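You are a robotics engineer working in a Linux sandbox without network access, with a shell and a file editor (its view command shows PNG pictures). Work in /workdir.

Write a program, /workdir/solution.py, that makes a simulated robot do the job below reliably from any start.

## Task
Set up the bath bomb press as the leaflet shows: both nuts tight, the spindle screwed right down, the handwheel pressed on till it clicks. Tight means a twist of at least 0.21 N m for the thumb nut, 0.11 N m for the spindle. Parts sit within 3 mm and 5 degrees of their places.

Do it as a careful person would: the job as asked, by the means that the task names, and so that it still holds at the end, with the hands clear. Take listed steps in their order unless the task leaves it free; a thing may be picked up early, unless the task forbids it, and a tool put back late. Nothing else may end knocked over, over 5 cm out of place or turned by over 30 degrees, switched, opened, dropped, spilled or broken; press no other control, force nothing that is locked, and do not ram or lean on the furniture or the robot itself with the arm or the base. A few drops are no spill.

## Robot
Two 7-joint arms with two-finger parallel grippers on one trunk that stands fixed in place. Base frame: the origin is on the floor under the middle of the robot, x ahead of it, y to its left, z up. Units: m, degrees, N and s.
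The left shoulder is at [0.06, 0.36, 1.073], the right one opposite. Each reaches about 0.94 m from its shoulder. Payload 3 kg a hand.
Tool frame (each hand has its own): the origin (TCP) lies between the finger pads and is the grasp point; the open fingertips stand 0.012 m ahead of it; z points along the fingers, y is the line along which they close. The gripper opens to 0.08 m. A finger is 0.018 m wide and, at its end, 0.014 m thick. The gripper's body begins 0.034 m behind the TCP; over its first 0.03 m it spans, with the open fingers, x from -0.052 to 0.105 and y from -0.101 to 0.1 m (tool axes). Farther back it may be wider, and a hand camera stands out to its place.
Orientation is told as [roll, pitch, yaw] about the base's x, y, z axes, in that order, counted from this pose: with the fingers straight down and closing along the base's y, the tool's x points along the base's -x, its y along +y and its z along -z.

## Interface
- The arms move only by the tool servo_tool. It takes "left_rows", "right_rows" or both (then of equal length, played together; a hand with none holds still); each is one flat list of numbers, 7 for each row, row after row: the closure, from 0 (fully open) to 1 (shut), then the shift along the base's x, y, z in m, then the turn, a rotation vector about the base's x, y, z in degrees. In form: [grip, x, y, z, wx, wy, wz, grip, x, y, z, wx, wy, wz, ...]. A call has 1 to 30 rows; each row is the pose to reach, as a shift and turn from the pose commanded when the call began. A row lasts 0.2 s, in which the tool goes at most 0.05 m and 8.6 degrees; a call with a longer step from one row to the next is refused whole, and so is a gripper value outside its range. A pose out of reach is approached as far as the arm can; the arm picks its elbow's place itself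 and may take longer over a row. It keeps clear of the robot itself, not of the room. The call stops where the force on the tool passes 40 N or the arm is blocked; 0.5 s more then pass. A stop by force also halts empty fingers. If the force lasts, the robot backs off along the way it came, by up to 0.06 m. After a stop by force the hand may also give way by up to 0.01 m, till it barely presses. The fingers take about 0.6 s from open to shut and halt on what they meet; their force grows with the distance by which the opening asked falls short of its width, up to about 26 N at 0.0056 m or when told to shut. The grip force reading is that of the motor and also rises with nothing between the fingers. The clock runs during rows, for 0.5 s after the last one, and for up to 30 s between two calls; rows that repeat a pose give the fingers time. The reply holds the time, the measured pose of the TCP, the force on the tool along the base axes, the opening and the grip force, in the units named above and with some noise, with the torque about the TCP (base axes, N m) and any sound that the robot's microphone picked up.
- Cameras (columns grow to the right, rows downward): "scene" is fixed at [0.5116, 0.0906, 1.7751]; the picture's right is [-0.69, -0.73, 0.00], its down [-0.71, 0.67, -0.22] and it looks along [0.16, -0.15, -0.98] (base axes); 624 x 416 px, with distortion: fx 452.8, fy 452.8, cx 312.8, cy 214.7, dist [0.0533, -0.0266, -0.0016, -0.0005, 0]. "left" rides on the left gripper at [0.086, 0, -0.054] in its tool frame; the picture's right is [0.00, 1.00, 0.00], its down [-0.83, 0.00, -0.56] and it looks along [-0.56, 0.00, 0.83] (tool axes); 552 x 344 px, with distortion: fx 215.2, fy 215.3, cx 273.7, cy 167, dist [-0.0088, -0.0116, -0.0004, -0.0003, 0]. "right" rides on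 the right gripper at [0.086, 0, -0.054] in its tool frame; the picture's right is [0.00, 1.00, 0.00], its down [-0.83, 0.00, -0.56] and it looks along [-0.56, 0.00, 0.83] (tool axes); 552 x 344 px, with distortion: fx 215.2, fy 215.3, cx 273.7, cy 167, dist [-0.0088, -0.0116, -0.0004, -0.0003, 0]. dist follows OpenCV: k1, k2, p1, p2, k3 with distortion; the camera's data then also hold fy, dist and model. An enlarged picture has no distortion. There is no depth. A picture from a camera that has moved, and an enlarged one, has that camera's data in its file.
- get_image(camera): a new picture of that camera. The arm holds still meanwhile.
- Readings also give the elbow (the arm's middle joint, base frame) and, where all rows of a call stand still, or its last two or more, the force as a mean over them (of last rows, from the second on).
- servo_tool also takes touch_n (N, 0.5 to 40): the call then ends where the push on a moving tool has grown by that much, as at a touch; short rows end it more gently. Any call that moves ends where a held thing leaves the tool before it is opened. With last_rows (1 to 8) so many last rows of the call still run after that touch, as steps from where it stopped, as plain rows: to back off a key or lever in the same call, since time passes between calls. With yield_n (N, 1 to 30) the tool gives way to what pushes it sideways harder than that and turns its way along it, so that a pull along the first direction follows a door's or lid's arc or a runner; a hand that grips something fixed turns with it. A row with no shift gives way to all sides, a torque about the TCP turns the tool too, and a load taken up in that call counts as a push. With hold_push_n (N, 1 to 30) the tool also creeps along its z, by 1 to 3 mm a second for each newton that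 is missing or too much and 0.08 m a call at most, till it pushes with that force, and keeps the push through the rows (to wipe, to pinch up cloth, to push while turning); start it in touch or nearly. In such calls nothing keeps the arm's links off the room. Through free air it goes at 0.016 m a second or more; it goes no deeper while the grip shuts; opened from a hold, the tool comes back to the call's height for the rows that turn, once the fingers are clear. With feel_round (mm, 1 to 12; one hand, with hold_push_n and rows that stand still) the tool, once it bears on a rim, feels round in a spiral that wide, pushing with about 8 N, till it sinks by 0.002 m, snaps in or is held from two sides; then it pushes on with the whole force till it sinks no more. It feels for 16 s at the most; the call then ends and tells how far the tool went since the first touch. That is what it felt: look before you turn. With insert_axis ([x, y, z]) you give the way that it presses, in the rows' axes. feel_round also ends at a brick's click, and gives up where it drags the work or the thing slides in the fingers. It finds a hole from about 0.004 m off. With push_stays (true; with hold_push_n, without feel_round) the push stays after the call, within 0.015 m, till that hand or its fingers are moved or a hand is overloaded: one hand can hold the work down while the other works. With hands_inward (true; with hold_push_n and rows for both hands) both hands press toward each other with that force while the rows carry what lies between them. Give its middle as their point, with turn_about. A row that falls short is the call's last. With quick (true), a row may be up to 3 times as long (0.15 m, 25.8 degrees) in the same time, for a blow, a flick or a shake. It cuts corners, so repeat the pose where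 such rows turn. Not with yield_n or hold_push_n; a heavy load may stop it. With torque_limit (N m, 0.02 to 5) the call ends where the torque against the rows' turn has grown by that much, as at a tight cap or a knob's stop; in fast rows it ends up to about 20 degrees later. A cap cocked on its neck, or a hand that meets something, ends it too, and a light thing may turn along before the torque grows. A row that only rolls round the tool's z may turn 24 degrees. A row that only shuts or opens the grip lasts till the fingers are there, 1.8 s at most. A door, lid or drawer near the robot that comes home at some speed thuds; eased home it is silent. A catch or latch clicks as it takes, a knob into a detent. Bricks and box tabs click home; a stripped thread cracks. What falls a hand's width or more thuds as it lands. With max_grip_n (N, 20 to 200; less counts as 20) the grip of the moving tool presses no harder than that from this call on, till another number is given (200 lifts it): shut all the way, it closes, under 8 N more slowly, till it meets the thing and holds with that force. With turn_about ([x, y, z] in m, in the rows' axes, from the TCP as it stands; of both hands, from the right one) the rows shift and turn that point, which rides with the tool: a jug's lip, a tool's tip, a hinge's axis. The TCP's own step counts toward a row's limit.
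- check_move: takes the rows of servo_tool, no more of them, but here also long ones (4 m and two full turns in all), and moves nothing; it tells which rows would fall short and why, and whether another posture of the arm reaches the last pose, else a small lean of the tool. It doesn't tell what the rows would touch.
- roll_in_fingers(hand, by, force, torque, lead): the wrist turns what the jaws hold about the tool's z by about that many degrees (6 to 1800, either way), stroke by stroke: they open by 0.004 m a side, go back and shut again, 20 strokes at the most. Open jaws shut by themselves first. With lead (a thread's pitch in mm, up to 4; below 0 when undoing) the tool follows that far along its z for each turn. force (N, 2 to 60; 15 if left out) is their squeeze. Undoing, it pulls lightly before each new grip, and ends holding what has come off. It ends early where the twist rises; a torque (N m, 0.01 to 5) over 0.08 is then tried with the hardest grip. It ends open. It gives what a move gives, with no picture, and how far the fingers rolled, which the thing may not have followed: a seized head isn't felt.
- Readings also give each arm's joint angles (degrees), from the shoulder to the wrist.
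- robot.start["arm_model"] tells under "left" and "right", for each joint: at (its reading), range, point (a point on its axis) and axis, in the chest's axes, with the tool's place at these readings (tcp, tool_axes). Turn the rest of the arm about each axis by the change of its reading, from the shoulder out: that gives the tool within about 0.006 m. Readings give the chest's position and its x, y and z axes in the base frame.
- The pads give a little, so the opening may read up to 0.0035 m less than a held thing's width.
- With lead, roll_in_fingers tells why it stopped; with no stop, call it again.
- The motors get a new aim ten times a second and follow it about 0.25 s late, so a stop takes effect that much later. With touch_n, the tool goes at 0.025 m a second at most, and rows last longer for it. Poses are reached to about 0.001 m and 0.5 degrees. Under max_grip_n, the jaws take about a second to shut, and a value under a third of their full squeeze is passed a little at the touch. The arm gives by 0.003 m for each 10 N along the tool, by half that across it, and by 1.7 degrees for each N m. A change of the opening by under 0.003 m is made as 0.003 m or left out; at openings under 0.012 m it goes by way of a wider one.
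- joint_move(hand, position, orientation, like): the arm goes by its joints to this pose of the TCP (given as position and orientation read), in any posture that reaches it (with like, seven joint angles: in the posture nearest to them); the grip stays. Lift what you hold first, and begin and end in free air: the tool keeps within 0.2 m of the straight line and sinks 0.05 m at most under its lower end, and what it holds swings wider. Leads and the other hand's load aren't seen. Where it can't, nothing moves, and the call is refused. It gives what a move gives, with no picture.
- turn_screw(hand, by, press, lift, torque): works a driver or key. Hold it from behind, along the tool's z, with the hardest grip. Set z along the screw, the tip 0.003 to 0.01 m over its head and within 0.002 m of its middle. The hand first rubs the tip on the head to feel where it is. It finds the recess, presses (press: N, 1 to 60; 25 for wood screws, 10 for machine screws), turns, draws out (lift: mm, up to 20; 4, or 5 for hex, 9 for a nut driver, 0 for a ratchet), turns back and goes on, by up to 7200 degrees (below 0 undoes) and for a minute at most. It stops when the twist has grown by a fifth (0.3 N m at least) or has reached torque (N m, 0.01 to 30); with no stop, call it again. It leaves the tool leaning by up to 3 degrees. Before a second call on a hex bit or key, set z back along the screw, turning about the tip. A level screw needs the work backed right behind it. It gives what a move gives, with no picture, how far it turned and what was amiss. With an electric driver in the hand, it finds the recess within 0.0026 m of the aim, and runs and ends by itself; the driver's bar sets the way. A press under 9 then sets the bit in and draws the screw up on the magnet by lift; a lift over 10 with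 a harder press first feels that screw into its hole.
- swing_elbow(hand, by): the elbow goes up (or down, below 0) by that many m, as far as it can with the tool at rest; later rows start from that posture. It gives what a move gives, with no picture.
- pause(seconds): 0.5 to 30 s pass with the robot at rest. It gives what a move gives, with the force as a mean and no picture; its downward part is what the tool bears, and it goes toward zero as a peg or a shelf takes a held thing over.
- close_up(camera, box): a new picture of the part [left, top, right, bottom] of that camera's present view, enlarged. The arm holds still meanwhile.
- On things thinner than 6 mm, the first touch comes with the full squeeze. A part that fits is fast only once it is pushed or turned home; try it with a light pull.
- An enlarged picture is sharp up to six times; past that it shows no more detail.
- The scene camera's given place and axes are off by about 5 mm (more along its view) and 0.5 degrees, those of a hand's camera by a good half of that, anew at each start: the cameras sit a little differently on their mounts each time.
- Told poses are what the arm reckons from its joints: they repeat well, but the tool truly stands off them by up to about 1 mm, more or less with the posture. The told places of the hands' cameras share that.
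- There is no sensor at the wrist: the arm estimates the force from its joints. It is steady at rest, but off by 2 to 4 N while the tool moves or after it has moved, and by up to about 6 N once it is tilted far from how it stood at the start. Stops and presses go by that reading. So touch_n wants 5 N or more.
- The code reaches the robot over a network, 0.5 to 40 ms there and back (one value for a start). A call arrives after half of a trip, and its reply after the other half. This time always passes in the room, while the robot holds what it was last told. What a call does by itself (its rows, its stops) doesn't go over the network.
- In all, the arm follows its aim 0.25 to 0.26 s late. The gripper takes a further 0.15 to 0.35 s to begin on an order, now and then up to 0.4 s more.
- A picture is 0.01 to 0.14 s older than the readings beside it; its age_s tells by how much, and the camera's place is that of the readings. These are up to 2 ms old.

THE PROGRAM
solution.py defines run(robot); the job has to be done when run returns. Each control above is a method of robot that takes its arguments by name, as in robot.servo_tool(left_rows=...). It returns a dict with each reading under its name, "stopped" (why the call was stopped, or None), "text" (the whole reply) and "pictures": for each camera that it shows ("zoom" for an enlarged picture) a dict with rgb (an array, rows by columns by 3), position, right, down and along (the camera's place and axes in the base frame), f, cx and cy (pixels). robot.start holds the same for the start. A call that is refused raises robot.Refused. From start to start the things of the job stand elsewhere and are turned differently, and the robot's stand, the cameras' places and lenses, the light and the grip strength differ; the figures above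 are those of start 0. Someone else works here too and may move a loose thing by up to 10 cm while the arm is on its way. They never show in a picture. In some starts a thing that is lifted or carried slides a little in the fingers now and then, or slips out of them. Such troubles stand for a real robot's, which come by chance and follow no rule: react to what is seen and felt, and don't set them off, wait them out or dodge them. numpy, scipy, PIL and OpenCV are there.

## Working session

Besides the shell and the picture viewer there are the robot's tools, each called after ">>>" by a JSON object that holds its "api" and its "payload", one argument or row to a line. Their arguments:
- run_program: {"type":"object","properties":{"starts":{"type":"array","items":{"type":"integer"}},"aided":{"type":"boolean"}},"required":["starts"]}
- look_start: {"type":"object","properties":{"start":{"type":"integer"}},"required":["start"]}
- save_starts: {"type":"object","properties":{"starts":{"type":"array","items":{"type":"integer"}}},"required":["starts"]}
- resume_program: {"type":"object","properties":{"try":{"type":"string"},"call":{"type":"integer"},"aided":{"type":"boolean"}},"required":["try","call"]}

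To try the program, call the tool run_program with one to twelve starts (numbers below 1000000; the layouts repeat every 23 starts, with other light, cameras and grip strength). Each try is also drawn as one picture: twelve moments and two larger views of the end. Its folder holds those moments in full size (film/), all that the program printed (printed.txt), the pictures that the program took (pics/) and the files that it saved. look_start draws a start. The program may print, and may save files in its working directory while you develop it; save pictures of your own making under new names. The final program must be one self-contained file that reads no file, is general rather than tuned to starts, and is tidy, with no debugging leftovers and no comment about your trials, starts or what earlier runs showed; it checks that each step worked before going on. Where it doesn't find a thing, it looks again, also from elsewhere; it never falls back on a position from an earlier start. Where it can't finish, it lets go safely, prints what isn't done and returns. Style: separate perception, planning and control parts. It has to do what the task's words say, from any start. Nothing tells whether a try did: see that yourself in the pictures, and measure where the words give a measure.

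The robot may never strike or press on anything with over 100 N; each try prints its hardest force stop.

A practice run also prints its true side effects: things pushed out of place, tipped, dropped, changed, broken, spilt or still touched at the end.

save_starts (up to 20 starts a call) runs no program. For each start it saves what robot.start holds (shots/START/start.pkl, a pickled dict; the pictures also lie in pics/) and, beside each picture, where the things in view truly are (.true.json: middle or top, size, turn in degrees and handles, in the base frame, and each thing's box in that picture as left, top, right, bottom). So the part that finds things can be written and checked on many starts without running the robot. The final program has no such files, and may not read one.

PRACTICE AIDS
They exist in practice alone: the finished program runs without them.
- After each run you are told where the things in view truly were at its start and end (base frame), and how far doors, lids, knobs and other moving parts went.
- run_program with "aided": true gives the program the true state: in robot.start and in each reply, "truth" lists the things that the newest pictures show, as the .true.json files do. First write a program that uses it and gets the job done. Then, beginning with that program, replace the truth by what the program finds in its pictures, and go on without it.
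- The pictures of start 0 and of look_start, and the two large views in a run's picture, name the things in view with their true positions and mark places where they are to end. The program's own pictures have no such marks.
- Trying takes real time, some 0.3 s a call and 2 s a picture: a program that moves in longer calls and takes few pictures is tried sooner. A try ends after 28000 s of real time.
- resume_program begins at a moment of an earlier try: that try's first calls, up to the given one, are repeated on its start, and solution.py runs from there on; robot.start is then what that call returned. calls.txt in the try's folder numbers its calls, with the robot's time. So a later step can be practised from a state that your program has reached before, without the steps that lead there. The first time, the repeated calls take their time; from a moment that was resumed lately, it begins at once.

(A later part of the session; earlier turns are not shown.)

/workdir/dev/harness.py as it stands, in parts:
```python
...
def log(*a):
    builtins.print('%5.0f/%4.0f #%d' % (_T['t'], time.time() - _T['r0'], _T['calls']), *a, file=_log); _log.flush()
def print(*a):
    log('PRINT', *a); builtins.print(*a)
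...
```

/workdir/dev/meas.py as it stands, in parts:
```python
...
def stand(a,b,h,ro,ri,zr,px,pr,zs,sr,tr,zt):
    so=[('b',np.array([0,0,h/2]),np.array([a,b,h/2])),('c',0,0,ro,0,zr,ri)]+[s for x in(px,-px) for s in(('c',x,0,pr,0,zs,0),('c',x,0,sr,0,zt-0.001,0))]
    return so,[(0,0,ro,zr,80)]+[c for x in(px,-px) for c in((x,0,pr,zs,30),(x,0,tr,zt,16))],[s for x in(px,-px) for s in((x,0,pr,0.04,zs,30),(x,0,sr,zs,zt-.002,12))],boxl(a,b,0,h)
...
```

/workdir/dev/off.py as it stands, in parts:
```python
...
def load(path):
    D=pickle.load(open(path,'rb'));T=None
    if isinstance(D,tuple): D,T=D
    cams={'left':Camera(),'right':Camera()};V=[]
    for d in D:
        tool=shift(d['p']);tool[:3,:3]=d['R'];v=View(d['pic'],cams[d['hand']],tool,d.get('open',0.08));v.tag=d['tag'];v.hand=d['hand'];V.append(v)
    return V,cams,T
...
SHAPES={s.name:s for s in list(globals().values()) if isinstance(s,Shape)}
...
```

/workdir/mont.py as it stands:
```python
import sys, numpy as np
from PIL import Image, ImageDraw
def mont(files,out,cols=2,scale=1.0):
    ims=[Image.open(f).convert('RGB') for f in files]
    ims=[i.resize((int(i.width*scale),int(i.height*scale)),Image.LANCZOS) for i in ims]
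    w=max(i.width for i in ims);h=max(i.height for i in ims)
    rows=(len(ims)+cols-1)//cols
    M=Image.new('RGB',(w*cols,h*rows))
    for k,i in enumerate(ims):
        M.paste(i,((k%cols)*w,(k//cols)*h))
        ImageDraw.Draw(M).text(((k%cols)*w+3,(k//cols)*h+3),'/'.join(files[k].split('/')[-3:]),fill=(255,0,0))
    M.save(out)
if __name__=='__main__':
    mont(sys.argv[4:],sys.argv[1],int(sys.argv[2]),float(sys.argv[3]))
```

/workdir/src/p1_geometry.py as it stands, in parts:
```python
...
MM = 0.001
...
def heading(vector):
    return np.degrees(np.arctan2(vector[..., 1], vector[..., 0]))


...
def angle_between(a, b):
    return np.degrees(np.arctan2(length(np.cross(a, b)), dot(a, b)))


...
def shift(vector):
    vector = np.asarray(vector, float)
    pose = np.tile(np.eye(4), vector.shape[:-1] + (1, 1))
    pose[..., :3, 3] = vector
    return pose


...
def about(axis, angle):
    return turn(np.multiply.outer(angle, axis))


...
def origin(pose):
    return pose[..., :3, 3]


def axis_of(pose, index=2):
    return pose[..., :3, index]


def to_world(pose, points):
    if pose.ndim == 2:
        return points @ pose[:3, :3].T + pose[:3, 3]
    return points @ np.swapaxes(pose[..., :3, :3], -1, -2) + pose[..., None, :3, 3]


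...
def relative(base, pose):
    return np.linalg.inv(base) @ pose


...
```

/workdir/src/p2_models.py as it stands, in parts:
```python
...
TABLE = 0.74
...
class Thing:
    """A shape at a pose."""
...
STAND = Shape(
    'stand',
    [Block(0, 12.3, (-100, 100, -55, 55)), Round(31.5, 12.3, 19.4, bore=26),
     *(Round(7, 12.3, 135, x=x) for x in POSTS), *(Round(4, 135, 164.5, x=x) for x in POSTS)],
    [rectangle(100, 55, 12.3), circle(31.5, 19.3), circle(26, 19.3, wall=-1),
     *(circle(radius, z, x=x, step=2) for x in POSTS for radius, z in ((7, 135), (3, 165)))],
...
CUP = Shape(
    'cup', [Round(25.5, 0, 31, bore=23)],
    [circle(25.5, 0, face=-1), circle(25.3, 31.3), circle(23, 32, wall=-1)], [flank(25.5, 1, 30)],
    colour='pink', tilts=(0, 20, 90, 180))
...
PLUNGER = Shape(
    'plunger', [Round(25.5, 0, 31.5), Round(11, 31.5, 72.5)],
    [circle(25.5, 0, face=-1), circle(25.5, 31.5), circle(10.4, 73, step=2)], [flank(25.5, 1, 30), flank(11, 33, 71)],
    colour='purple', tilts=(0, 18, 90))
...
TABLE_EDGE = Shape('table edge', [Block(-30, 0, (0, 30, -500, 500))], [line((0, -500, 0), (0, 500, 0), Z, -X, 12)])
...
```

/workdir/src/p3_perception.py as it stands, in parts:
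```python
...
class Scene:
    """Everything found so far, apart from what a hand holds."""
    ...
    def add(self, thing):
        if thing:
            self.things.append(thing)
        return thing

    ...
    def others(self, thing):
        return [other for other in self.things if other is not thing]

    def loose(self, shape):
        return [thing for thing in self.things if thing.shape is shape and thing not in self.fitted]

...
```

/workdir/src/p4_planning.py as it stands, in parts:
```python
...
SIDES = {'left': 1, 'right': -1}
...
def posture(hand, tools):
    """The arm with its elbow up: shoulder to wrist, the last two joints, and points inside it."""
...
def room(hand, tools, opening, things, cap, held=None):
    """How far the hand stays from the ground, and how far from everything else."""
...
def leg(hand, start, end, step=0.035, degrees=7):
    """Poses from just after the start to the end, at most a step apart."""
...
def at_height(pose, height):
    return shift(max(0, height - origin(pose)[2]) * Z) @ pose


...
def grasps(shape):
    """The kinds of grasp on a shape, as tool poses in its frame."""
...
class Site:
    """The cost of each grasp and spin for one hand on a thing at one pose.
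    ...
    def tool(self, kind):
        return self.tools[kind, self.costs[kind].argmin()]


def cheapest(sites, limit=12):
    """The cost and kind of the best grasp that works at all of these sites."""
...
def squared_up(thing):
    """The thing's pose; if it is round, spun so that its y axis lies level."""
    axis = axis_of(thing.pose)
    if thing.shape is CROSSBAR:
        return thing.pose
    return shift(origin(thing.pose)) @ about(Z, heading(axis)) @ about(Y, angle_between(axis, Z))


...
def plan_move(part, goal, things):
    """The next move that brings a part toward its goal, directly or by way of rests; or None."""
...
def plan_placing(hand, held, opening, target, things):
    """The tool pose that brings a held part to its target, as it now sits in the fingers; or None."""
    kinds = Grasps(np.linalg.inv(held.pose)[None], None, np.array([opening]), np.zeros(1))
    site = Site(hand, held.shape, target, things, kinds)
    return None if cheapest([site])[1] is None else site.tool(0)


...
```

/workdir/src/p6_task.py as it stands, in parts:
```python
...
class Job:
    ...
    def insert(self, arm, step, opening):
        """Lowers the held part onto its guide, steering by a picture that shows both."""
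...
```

```bash
cd /workdir && cat > tr <<'E'
#!/bin/bash
# tr nth before after
cd /workdir; ./last 220 $1 | sed -E "s/stopped in row [0-9]* \([a-z]* hand\): //; s/; cp now lies.*//; s/'hand': '[a-z]*', //; s/'force': 15, //; s/ +/ /g" | grep -v "force changed by as much" > /tmp/tr.txt; head -1 /tmp/tr.txt; grep -B${2:-3} -A${3:-2} -E "Trouble|Traceback|passed its limit|blocked" /tmp/tr.txt | cut -c1-170
E
chmod +x tr; ./tr 4 3 2; ./tr 1 3 2; grep -h "ELBOW" runs/025*/log.txt
```

```text
025_start1
 85/ 97 #58 DONE s
 85/ 97 #58 stand_slide [-0.08 -0.145 0. ]
 107/ 113 #64 refit True stand [0.7408 0.1531 0.8227] t0 ERR [0.8 1.1 0.7] t0 e0.78 c0.89 n214 o17
 120/ 128 #70 . servo_tool {} force passed its limit at 40 N (the readings are from after the stop); cp is now the measured one
 132/ 139 #78 refit True stand [0.6829 0.047 0.8227] t0 ERR [0.9 1. 0.7] t0 e0.76 c0.77 n845 o18
 132/ 139 #78 find_stand fitted 0
--
 176/ 177 #103 find cup [0.5961 0.2924 0.7564] t0 ERR [0.1 0.4 0.4] t0 e0.81 c0.71 n345 o21
 176/ 179 #103 plan cup left cost 0.8 lean 7 w51/61 final True
 182/ 183 #107 refine in pick cup [0.5961 0.2924 0.7564] t0 ERR [ 7.1 40.4 0.4] t0 by [-0. 0. -0.] e0.11 c0.15 n171 o22 
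 182/ 183 #107 PRINT Trouble: the cup has been moved.
 194/ 193 #115 refit True stand [0.6669 0.0235 0.8227] t0 ERR [0.9 0.5 0.7] t0 e0.78 c0.81 n940 o23
 194/ 193 #115 find_stand fitted 0
--
 462/ 466 #280 find thumb nut [ 0.611 -0.201 0.7484] t4 ERR [-0. -0. 1.4] t0 e0.79 c0.77 n162 o54
 462/ 467 #280 plan thumb nut right cost 0.3 lean 4 w29/39 final True
 471/ 473 #285 refine in pick thumb nut [ 0.6108 -0.201 0.748 ] t3 ERR [-0.2 0. 1. ] t0 by [-0.2 0.1 -0.3] e0.84 c0.22 n80 o55 
 471/ 473 #285 PRINT Trouble: the thumb nut has been moved.
 484/ 482 #294 refit True stand [0.6658 0.0236 0.8226] t0 ERR [-0.2 0.6 0.6] t0 e0.75 c0.79 n496 o56
 484/ 482 #294 find_stand fitted 5
 495/ 490 #301 find thumb nut [ 0.6106 -0.201 0.7483] t2 ERR [-0.4 -0. 1.3] t0 e0.83 c0.49 n161 o57
 495/ 490 #301 plan thumb nut right cost 0.2 lean 2 w29/39 final True
 500/ 494 #305 refine in pick thumb nut [ 0.6106 -0.2011 0.7483] t2 ERR [-0.4 -0.1 1.3] t0 by [ 0. -0. 0.] e0.84 c0.21 n80 o58 
 500/ 494 #305 PRINT Trouble: the thumb nut has been moved.
 512/ 504 #314 refit True stand [0.6659 0.0235 0.8226] t0 ERR [-0.1 0.5 0.6] t0 e0.76 c0.82 n494 o59
 512/ 504 #314 find_stand fitted 5
025_start5
 139/ 135 #81 find_stand fitted 0
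 139/ 135 #81 stand_slide [-0.015 0. 0. ]
 152/ 145 #87 refit False stand [0.6718 0.0153 0.8219] t0 ERR [ 5.8 -1.7 -0.1] t0 e0.41 c0.71 n223 o19
 152/ 145 #87 PRINT Trouble: the stand is not where it was.
 166/ 156 #96 refit True stand [0.6655 0.0177 0.8218] t0 ERR [-0.5 0.7 -0.2] t0 e0.76 c0.76 n849 o20
 166/ 156 #96 find_stand fitted 0
--
 378/ 355 #215 refine in pick plunger [0.6828 0.2539 0.7751] t90 ERR [-0.2 -0.1 0.1] t90 by [-0.1 -0. -0. ] e0.83 c1.00 n163 o39 
 383/ 359 #217 take p [0.6842 0.2801 0.7801] lean 30.0 open 0.0211 bottom 35.1
 385/ 361 #219 gauge plunger [0.6829 0.2541 0.8245] t90 ERR [-0.1 0.1 -0.5] t90 e0.59 c1.00 n99 slid [-0.5 -0.2 0. ] [-0. 0.3 -0. ] o40
 385/ 362 #219 PRINT Trouble: there is no clear path for the left arm.
 407/ 388 #226 creep touched True p [0.6837 0.3926 0.8131] lean 59.6 open 0.0211 bottom 10.1 short [-0.6 0.2 -4. ]
 427/ 401 #237 refit True stand [0.6598 0.0189 0.8219] t0 ERR [-0.2 -0.1 -0.1] t0 e0.77 c0.74 n688 o41
--
 841/ 787 #483 refit True stand [0.6602 0.0184 0.8219] t0 ERR [ 0.2 0.4 -0.1] t0 e0.69 c0.84 n452 o82
 841/ 787 #483 find_stand fitted 8
 846/ 790 #484 ELBOW [-0.0338, -0.4731, 1.364] [0.4219, -0.3362, 1.099]
 846/ 790 #484 . servo_tool {} the right forearm leant on something, up to 31 N | the arm was blocked (forearm on something outside); cp is now the measured one
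 846/ 790 #484 PRINT Trouble: the right arm stopped: the arm was blocked (forearm on something outside); the commanded pose is now the measured one.
 862/ 801 #493 refit True stand [0.6604 0.0183 0.8219] t0 ERR [ 0.4 0.3 -0.1] t0 e0.68 c0.88 n450 o83
 862/ 801 #493 find_stand fitted 8
   55/  53 #36   ELBOW [-0.073, -0.4688, 1.3501] [0.4001, -0.3796, 1.1191]
   58/  54 #37   ELBOW [-0.0761, -0.4432, 1.3581] [0.3993, -0.3808, 1.1201]
  846/ 790 #484   ELBOW [-0.0338, -0.4731, 1.364] [0.4219, -0.3362, 1.099]
```

```bash
cd /workdir && ./show 1 "DONE s" "DONE 0" 170 | head -12; ./show 1 "DONE 2" "DONE 3" 150 | grep -E "plan|find |take|Trouble"; echo; ./show 2 "DONE 6" "DONE 7" 150 | grep -E "plan|find |take|Trouble|heard|gauge"; python mont.py /tmp/m.png 1 0.7 runs/025_start1/o057*.jpg runs/025_start1/o058*.jpg 2>&1 | tail -1
```

```text
 93/ 96 #61 DONE s
 93/ 96 #61 stand_slide [-0.09 -0.035 0. ]
 115/ 111 #67 refit True stand [0.7509 0.0462 0.822 ] t0 ERR [-0.1 0.2 -0. ] t0 e0.79 c0.93 n213 o17
 139/ 135 #81 refit True stand [0.6718 0.0153 0.8219] t0 ERR [ 5.8 -1.7 -0.1] t0 e0.51 c0.66 n895 o18
 139/ 135 #81 find_stand fitted 0
 139/ 135 #81 stand_slide [-0.015 0. 0. ]
 152/ 145 #87 refit False stand [0.6718 0.0153 0.8219] t0 ERR [ 5.8 -1.7 -0.1] t0 e0.41 c0.71 n223 o19
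 152/ 145 #87 PRINT Trouble: the stand is not where it was.
 166/ 156 #96 refit True stand [0.6655 0.0177 0.8218] t0 ERR [-0.5 0.7 -0.2] t0 e0.76 c0.76 n849 o20
 166/ 156 #96 find_stand fitted 0
 166/ 156 #96 stand_slide [-0.01 0. 0. ]
 178/ 165 #102 refit True stand [0.6654 0.0178 0.8219] t0 ERR [-0.6 0.8 -0.1] t0 e0.77 c0.88 n217 o21
 329/ 310 #188 find plunger [0.8021 0.1316 0.7656] t90 ERR [ 0.1 -0.4 -0.4] t90 e0.72 c0.96 n259 o35
 329/ 312 #188 plan plunger left cost 0.5 lean 8 w22/32 final False
 345/ 324 #195 take p [0.7944 0.1091 0.7675] lean 7.4 open 0.0208 bottom 25.1
 370/ 349 #210 find plunger [0.683 0.2539 0.7751] t90 ERR [-0. -0.1 0.1] t90 e0.76 c0.99 n329 o38
 370/ 350 #210 plan plunger left cost 2.7 lean 30 w22/32 final True
 383/ 359 #217 take p [0.6842 0.2801 0.7801] lean 30.0 open 0.0211 bottom 35.1
 385/ 362 #219 PRINT Trouble: there is no clear path for the left arm.
 436/ 409 #243 find plunger [0.6866 0.3955 0.7866] t0 ERR [-0.4 0.5 -0.4] t0 e0.74 c0.93 n340 o42
 436/ 409 #243 plan plunger left cost 0.0 lean 0 w22/32 final True
 445/ 415 #249 take p [0.6869 0.395 0.8096] lean 0.1 open 0.0220 bottom 10.3

 502/ 521 #300 find spindle [ 0.8603 -0.2056 0.7637] t90 ERR [ 0.3 0.4 -0.3] t90 e0.71 c1.00 n193 o55
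 502/ 537 #300 plan spindle right cost 2.3 lean 13 w28/38 final False
 528/ 554 #307 take p [ 0.8606 -0.1946 0.7727] lean 12.6 open 0.0270 bottom 23.4
 530/ 557 #309 gauge spindle [ 0.8599 -0.2048 0.814 ] t90 ERR [-0.1 1.2 0. ] t90 e0.76 c1.00 n106 slid [-0.5 -0.2 -0.2] [0. 0.2 0.4] o57
 532/ 559 #310 PRINT Trouble: the spindle slipped out of the fingers.
 560/ 581 #329 find spindle [ 0.7852 -0.1969 0.7636] t90 ERR [-0.8 0.1 -0.4] t90 e0.59 c1.00 n359 o59
 568/ 588 #334 find spindle [ 0.7855 -0.1967 0.764 ] t90 ERR [-0.5 0.3 0. ] t90 e0.71 c1.00 n225 o60
 568/ 595 #334 plan spindle right cost 0.6 lean 0 w11/21 final False
 588/ 609 #341 take p [ 0.7807 -0.1921 0.7689] lean 0.4 open 0.0104 bottom 24.2
 590/ 612 #343 gauge spindle [ 0.7859 -0.1973 0.8157] t91 ERR [-0.1 0.7 0.7] t90 e0.78 c1.00 n101 slid [ 0.8 0.1 -0.8] [-0. -0.9 0. ] o62
 615/ 636 #357 find spindle [ 0.6874 -0.2252 0.7634] t90 ERR [ 0.4 -0.2 -0.6] t90 e0.73 c1.00 n247 o63
 615/ 636 #357 plan spindle right cost 2.5 lean 45 w28/38 final True
 634/ 649 #365 take p [ 0.6759 -0.2361 0.768 ] lean 45.4 open 0.0270 bottom 23.8
 636/ 652 #367 gauge spindle [ 0.6862 -0.225 0.8139] t90 ERR [-0.8 -0. -0.1] t90 e0.80 c1.00 n116 slid [-0.4 -0.5 -0.5] [-0.1 -0.1 0.1] o65
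 648/ 667 #372 gauge spindle [ 0.6897 -0.0332 0.9367] t0 ERR [-0.3 0.8 0.7] t0 e0.83 c1.00 n118 slid [ 1.2 -0. 2.1] [ 0.1 -0.2 -0.1] o66
```

View /workdir/runs/025_start5/film.png

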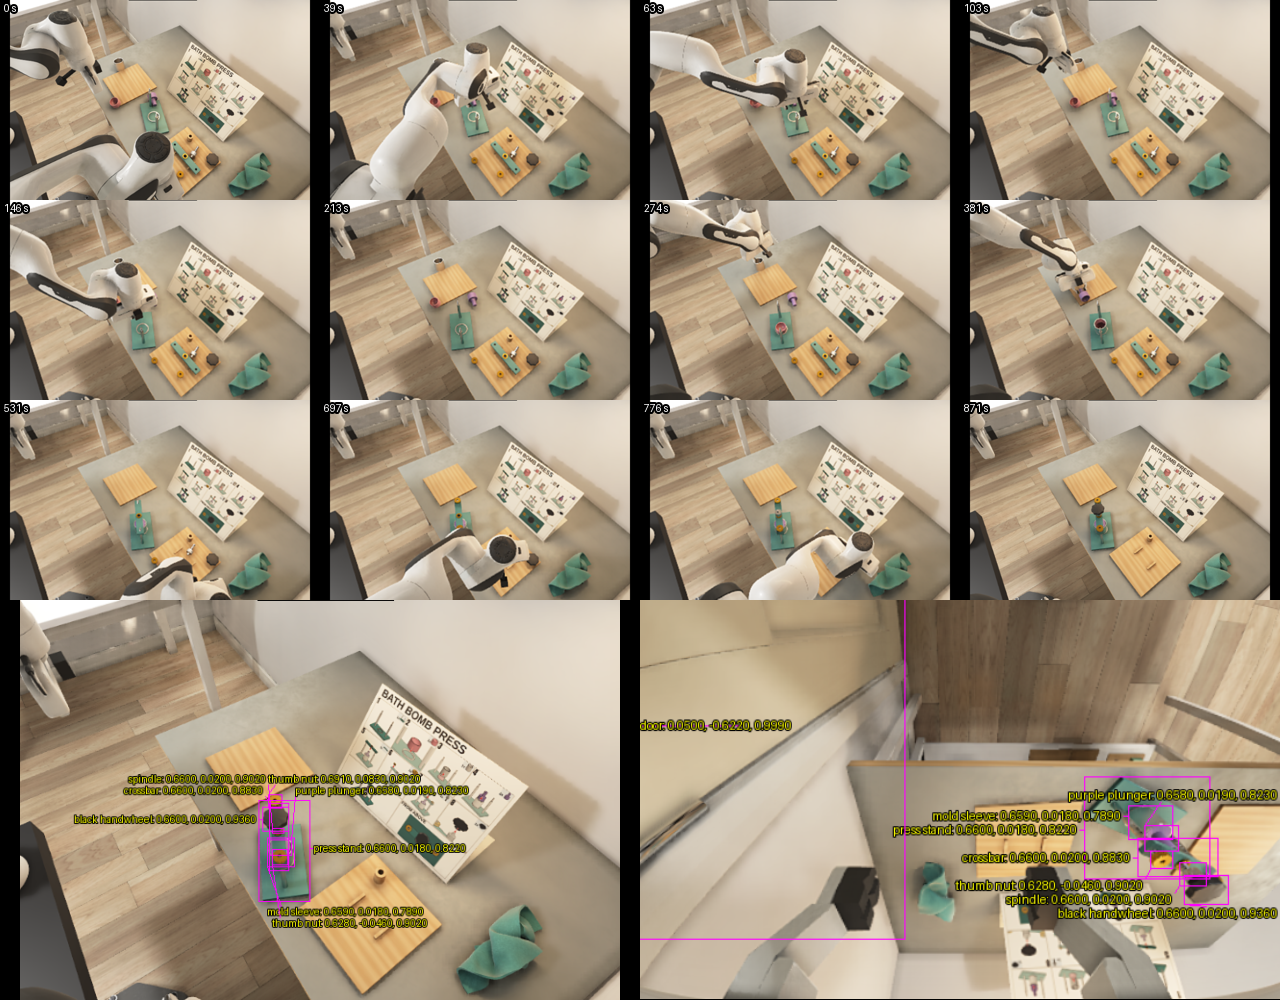

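```bash
cd /workdir && cat >> dev/off.py <<'E'
def state(path):
    st=pickle.load(open(path,'rb')); sc=Scene()
    for n,p,f in st['things']:
        t=sc.add(Thing(SHAPES[n],p))
        if f: sc.fitted.append(t)
    sc.stand=sc.loose(STAND)[0]; sc.edge=Thing(TABLE_EDGE,st['edge']); return sc
def goal(sc,along,h):
    p=to_world(sc.stand.pose,along*MM*X); return shift([p[0],p[1],TABLE+h*MM])@about(Z,heading(axis_of(sc.stand.pose,0)))
E
./show 3 "DONE s" "" 150 | head -16; cat > /tmp/a.py <<'E'
import sys; sys.path.insert(0,'dev')
from off import *
sc=state('runs/025_start3/state_0.pkl'); cup=sc.loose(CUP)[0]
print(sc.stand.centre,heading(axis_of(sc.stand.pose,0)))
k=grasps(CUP)
for h in SIDES:
    for nm,p in (('pick',squared_up(cup)),('goal',goal(sc,0,14))):
        s=Site(h,CUP,p,sc.others(cup),k); c,kk=cheapest([s]); print(h,nm,c,kk is not None and (angle_between(axis_of(s.tool(kk)),-Z),posture(h,s.tool(kk))[:3]))
E
python /tmp/a.py
```

```text
 82/ 93 #56 DONE s
 82/ 93 #56 stand_slide [-0.08 0.02 0. ]
 110/ 113 #64 refit True stand [ 0.794 -0.0832 0.8225] t0 ERR [-0. -0.2 0.5] t0 e0.79 c0.78 n212 o18
 133/ 134 #78 refit True stand [ 0.7188 -0.0681 0.8226] t0 ERR [-0.2 0.9 0.6] t0 e0.83 c0.80 n835 o19
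 133/ 134 #78 find_stand fitted 0
 133/ 134 #78 stand_slide [-0.005 0.005 0. ]
 133/ 134 #78 DONE 0
 147/ 145 #86 find cup None e0.82 c0.12 n342 o20
 158/ 155 #94 find cup [0.6678 0.0805 0.7559] t1 ERR [-0.2 0.5 -0.1] t0 e0.73 c0.35 n527 o21
 170/ 164 #101 find cup [0.6672 0.081 0.7534] t174 ERR [-0.8 1. -2.6] t0 e0.60 c0.47 n285 o22
 170/ 169 #101 plan cup None
 186/ 180 #107 refit True holder [ 0.8914 -0.3549 0.7703] t0 e0.69 c0.70 n51 o23
 211/ 211 #122 refit True board [ 0.721 -0.3916 0.7453] t0 ERR [ -1. 1.4 -19.7] t0 e0.78 c0.76 n311 o24
 225/ 223 #130 find cup None e0.76 c0.24 n342 o25
 237/ 232 #139 find cup [0.6679 0.0807 0.756 ] t1 ERR [-0.1 0.7 -0. ] t0 e0.75 c0.38 n528 o26
 250/ 243 #147 find cup [0.6688 0.0804 0.7546] t175 ERR [ 0.8 0.4 -1.4] t0 e0.62 c0.39 n288 o27
[ 0.7188 -0.0681  0.8226] -97.16895625425227
left pick 0.005855893879554766 (np.float64(0.2374725561270221), (np.float64(0.5905798660892859), np.float64(36.7084292474775), np.float64(3.6504710723577602)))
left goal 0.8442540872746374 (np.float64(7.499999999999999), (np.float64(0.6828570400778468), np.float64(46.985281956196765), np.float64(-38.619361439382374)))
right pick 0.08514654425711707 (np.float64(0.2374725561270221), (np.float64(0.6712395888543861), np.float64(49.95318302282613), np.float64(56.79411944354149)))
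right goal 0.1491521395748227 (np.float64(0.0), (np.float64(0.6381407470719639), np.float64(45.47016388870666), np.float64(-21.435438004212926)))
```

```bash
cd /workdir && python mont.py /tmp/m.png 1 0.8 runs/025_start3/o020*.jpg runs/025_start3/o022*.jpg runs/025_start1/o057*.jpg
```

```text
(no output)
```

View /tmp/m.png

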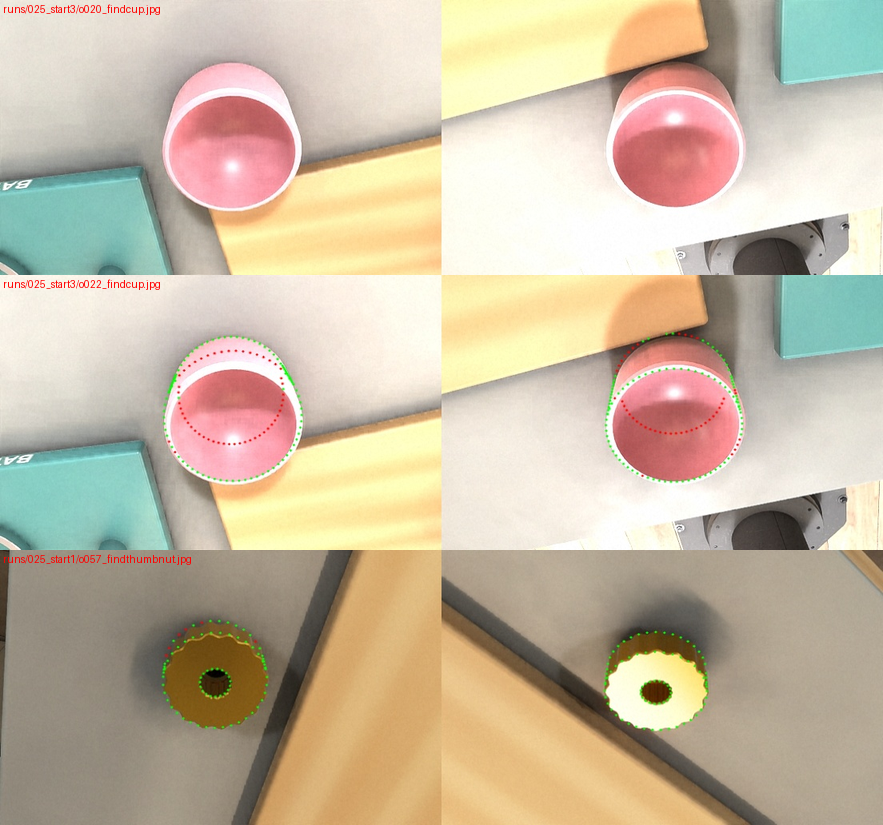

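```bash
cd /workdir && cat > /tmp/a.py <<'E'
import cv2,numpy as np,pickle
st=pickle.load(open('/workdir/runs/025_start3/state_0.pkl','rb')); print({h:(np.exp(c[1])-8).round() for h,c in st['cams'].items()}); g=st['cams']['left'][1]
im=cv2.imread('/workdir/runs/025_start3/o020_findcup.jpg')[...,::-1]
for n,(x,y) in dict(wall=(290,95),wall2=(230,130),inside=(290,150),inside2=(290,230),wallB=(845,95),inB=(845,200),table=(100,80),tableB=(650,280),board=(480,280),boardshade=(790,60),stand=(80,300),rim=(290,115)).items():
    p=im[y-2:y+3,x-2:x+3].mean((0,1)); l=np.log(p+8)-g; print(n,p.round(),np.round([l[0]-l[1],l[2]-l[1],l[1]],2))
st=pickle.load(open('/workdir/runs/025_start1/state_0.pkl','rb')); g=st['cams']['right'][1]; print(np.exp(g)-8)
im=cv2.imread('/workdir/runs/025_start1/o057_findthumbnut.jpg')[...,::-1]
for n,(x,y) in dict(top=(240,180),topB=(790,180),topB2=(860,190),board=(500,250)).items():
    p=im[y-2:y+3,x-2:x+3].mean((0,1)); l=np.log(p+8)-g; print(n,p.round(),np.round([l[0]-l[1],l[2]-l[1],l[1]],2))
E
python /tmp/a.py
```

```text
{'left': array([175., 164., 148.], dtype=float32), 'right': array([252., 245., 230.], dtype=float32)}
wall [253. 205. 216.] [0.14 0.14 0.22]
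wall2 [252. 215. 226.] [0.09 0.14 0.26]
inside [195. 108. 102.] [ 0.5   0.04 -0.39]
inside2 [254. 184. 198.] [0.25 0.16 0.11]
wallB [224. 133. 120.] [ 0.43 -0.01 -0.2 ]
inB [223. 129. 121.] [ 0.46  0.03 -0.23]
table [227. 221. 209.] [-0.04  0.04  0.29]
tableB [253. 253. 248.] [-0.06  0.07  0.42]
board [254. 232. 165.] [ 0.02 -0.24  0.34]
boardshade [253. 187. 127.] [ 0.23 -0.27  0.13]
stand [131. 194. 183.] [-0.44  0.04  0.16]
rim [254. 248. 252.] [-0.04  0.11  0.4 ]
[171.71906 159.84184 140.4872 ]
top [123.  87.  21.] [ 0.25 -1.08 -0.57]
topB [254. 254. 225.] [-0.07  0.01  0.45]
topB2 [254. 245. 176.] [-0.03 -0.2   0.41]
board [215. 169. 109.] [ 0.16 -0.29  0.05]
```

```bash
cd /workdir && cat > solution.py <<'E'
import numpy as np
def run(robot):
    def go(tag,d,w,n):
        rows=[float(v) for i in range(1,n+1) for v in (0,*(np.array(d)*i/n),*(np.array(w)*i/n))]
        r=robot.servo_tool(right_rows=rows); print(tag,d,w,r['right_position'],'elbow',r['right_elbow'],r['right_joint angles'],r['stopped'] or '')
    def up():
        r=robot.swing_elbow(hand='right',by=0.3); print('   up',r['right_elbow'],r['time'])
    p=np.array(robot.start['right_position'])
    go('park',(np.array([.38,-.30,1.15])-p).round(3).tolist(),[0,0,0],6); up()
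    go('roll',[0,0,0],[0,0,35],5); go('roll',[0,0,0],[0,0,35],5); up()
    go('roll',[0,0,0],[0,0,-35],5); go('roll',[0,0,0],[0,0,-35],5); up()
    go('roll',[0,0,0],[0,0,-70],10); up()
    go('roll',[0,0,0],[0,0,70],10); up()
    go('out',[.32,0,-.2],[0,0,0],12); up()
    go('roll',[0,0,0],[0,0,-70],10); up()
    go('roll',[0,0,0],[0,0,140],20); up()
    go('roll',[0,0,0],[0,0,-70],10); up()
    go('in',[0,.3,0],[0,0,0],10); up()
    go('back',[-.32,-.3,.2],[0,0,0],14); up()
    go('in',[.32,.3,-.2],[0,0,0],14); up()
    go('lean',[0,-.3,0],[0,0,0],10); go('lean',[0,0,0],[30,0,0],5); up()
E
```

```text
(no output)
```

>>> {"api": "run_program", "payload": {
  "starts": [3],
  "aided": true
}}

```text
start 3: the program ran to its end; ended at 51 s after 29 calls; force stops 0; side effects: none; picture: runs/026_start3/film.png
truly, at the start (base frame, m): press stand middle [0.794, -0.083, 0.822], turned -97.0 degrees; pink mold cup middle [0.668, 0.08, 0.756], turned -132.0 degrees; mold sleeve middle [0.76, 0.216, 0.779], turned 150.0 degrees; purple plunger middle [0.881, 0.125, 0.787], turned -90.0 degrees; crossbar middle [0.802, -0.394, 0.768], turned -100.0 degrees; thumb nut middle [0.712, -0.308, 0.757], turned -120.0 degrees; thumb nut middle [0.688, -0.393, 0.757], turned -33.0 degrees; spindle middle [0.942, -0.38, 0.755], turned 39.0 degrees; black handwheel middle [0.852, -0.492, 0.763], turned -57.0 degrees
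truly, at the end (base frame, m): press stand middle [0.794, -0.083, 0.822], turned -97.0 degrees; pink mold cup middle [0.668, 0.08, 0.756], turned -132.0 degrees; mold sleeve middle [0.76, 0.216, 0.779], turned 150.0 degrees; purple plunger middle [0.881, 0.125, 0.787], turned -90.0 degrees; crossbar middle [0.802, -0.394, 0.768], turned -100.0 degrees; thumb nut middle [0.712, -0.308, 0.757], turned -120.0 degrees; thumb nut middle [0.688, -0.393, 0.757], turned -33.0 degrees; spindle middle [0.942, -0.38, 0.755], turned 39.0 degrees; black handwheel middle [0.852, -0.492, 0.763], turned -57.0 degrees; parts board middle [0.802, -0.394, 0.765], turned -100.0 degrees; bath bomb press leaflet middle [1.089, -0.154, 0.873], turned -94.0 degrees
.026, 0.125] [0, 0, 0] [0.3793, -0.2992, 1.1495] elbow [-0.098, -0.3602, 1.3591] [3.0, -43.4, 6.1, 145.8, 4.2, 77.5, 6.5] 
   up [-0.0968, -0.36, 1.359] 2.5
roll [0, 0, 0] [0, 0, 35] [0.3796, -0.3, 1.1494] elbow [-0.0921, -0.3932, 1.3599] [11.8, -43.1, -0.9, 145.7, -0.6, 77.3, -24.1] 
roll [0, 0, 0] [0, 0, 35] [0.3795, -0.2999, 1.1499] elbow [-0.084, -0.4259, 1.359] [20.5, -43.5, -7.7, 145.6, -5.4, 77.8, -54.1] 
   up [-0.0839, -0.4248, 1.359] 6.3
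roll [0, 0, 0] [0, 0, -35] [0.3797, -0.3, 1.1499] elbow [-0.0921, -0.392, 1.3599] [11.6, -43.0, -0.8, 145.7, -0.5, 77.4, -23.8] 
roll [0, 0, 0] [0, 0, -35] [0.3799, -0.3001, 1.1495] elbow [-0.0969, -0.359, 1.359] [2.9, -43.3, 6.0, 145.7, 4.2, 77.5, 6.4] 
   up [-0.0969, -0.359, 1.359] 10.2
roll [0, 0, 0] [0, 0, -70] [0.3798, -0.2995, 1.1497] elbow [-0.1, -0.2897, 1.3491] [-14.5, -45.9, 19.4, 145.2, 13.8, 79.5, 66.9] 
   up [-0.1, -0.3141, 1.3538] 13.6
roll [0, 0, 0] [0, 0, 70] [0.3799, -0.2995, 1.1498] elbow [-0.0939, -0.3819, 1.3599] [8.8, -43.0, 1.5, 145.6, 1.0, 77.4, 9.5] 
   up [-0.0942, -0.381, 1.36] 16.9
out [0.32, 0, -0.2] [0, 0, 0] [0.6999, -0.2994, 0.9498] elbow [0.262, -0.3401, 1.3288] [5.9, 23.7, -0.6, 104.5, 0.4, 52.0, 5.3] 
   up [0.2609, -0.3401, 1.3301] 20.6
roll [0, 0, 0] [0, 0, -70] [0.6996, -0.3, 0.9501] elbow [0.259, -0.322, 1.329] [15.3, 23.8, -10.9, 104.9, 5.7, 51.6, 72.0] 
   up [0.259, -0.322, 1.329] 24.0
roll [0, 0, 0] [0, 0, 140] [0.7, -0.2993, 0.9502] elbow [0.263, -0.3589, 1.329] [-3.7, 23.9, 10.1, 104.6, -5.4, 51.9, -61.2] 
   up [0.263, -0.3589, 1.329] 29.3
roll [0, 0, 0] [0, 0, -70] [0.6996, -0.2997, 0.9498] elbow [0.2611, -0.341, 1.33] [5.6, 23.5, -0.2, 104.8, 0.2, 51.6, 5.6] 
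   up [0.2611, -0.341, 1.33] 32.7
in [0, 0.3, 0] [0, 0, 0] [0.7001, -0.0006, 0.95] elbow [0.2979, -0.2369, 1.26] [25.7, 40.4, 5.0, 77.1, -3.8, 62.6, 31.5] 
   up [0.2972, -0.2377, 1.2611] 36.0
back [-0.32, -0.3, 0.2] [0, 0, 0] [0.3793, -0.3002, 1.1495] elbow [-0.0891, -0.4101, 1.359] [16.1, -43.4, -4.3, 145.9, -2.9, 77.2, 13.8] 
   up [-0.089, -0.4091, 1.36] 40.3
in [0.32, 0.3, -0.2] [0, 0, 0] [0.6998, -0.0006, 0.9504] elbow [0.297, -0.238, 1.2609] [25.8, 40.3, 4.8, 77.3, -3.5, 62.5, 31.2] 
   up [0.297, -0.238, 1.2609] 45.1
lean [0, -0.3, 0] [0, 0, 0] [0.6993, -0.3009, 0.9497] elbow [0.2601, -0.3409, 1.3299] [5.4, 23.4, -0.1, 104.9, 0.2, 51.6, 5.3] 
lean [0, 0, 0] [30, 0, 0] [0.6992, -0.2999, 0.9495] elbow [0.267, -0.383, 1.324] [-10.2, 25.2, 10.1, 104.6, 31.7, 55.4, -20.7] 
   up [0.267, -0.383, 1.324] 50.8
```

```bash
cd /workdir && cat > /tmp/a.py <<'E'
import sys; sys.path.insert(0,'dev')
from off import *
sc=state('runs/025_start5/state_2.pkl'); p=sc.loose(PLUNGER)[0]
g=goal(sc,0,46)
m=plan_move(p,g,sc.things); p.pose=m.target; print(m.final,p.centre)
m=plan_move(p,g,sc.things); print(m.final,m.hand,m.cost)
held=Thing(PLUNGER,relative(m.pick,p.pose)); things=sc.others(p)
t=plan_placing(m.hand,held,m.opening,g,things); a=shift(.05*Z)@m.pick; b=shift(.046*Z)@t
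print(origin(a),axis_of(a),posture(m.hand,a)[:3]); print(origin(b),axis_of(b),posture(m.hand,b)[:3])
for h in np.arange(.83,1.16,.06):
    c=[at_height(x,h) for x in (a,b)]; T=leg(m.hand,*c,0.02); P=posture(m.hand,T)
    print(round(h,2),len(T),P.reach.max().round(3),P.bend.min().round(0),P.roll.min().round(0),P.roll.max().round(0),[x.min().round(3) for x in room(m.hand,T,.021,things,.02,held)])
E
python /tmp/a.py
```

```text
False [0.6878 0.255  0.775 ]
True left 2.69556691528899
[0.6878 0.2818 0.8302] [-0.    -0.5   -0.866] (np.float64(0.5544081515058911), np.float64(46.54455538217935), np.float64(-121.4330423738343))
[0.6546 0.0203 0.895 ] [ 0.8229 -0.27   -0.5   ] (np.float64(0.5432351289742665), np.float64(20.85827965402974), np.float64(-20.721171431561572))
0.83 69 0.566 6.0 -120.0 -21.0 [np.float64(0.02), np.float64(-0.007)]
0.89 83 0.568 6.0 -116.0 -21.0 [np.float64(0.02), np.float64(-0.007)]
0.95 212 0.571 4.0 -112.0 -26.0 [np.float64(0.02), np.float64(-0.004)]
1.01 121 0.579 5.0 -108.0 -26.0 [np.float64(0.02), np.float64(0.02)]
1.07 121 0.592 10.0 -104.0 -19.0 [np.float64(0.02), np.float64(0.02)]
1.13 212 0.613 11.0 -100.0 -30.0 [np.float64(0.02), np.float64(0.02)]
```

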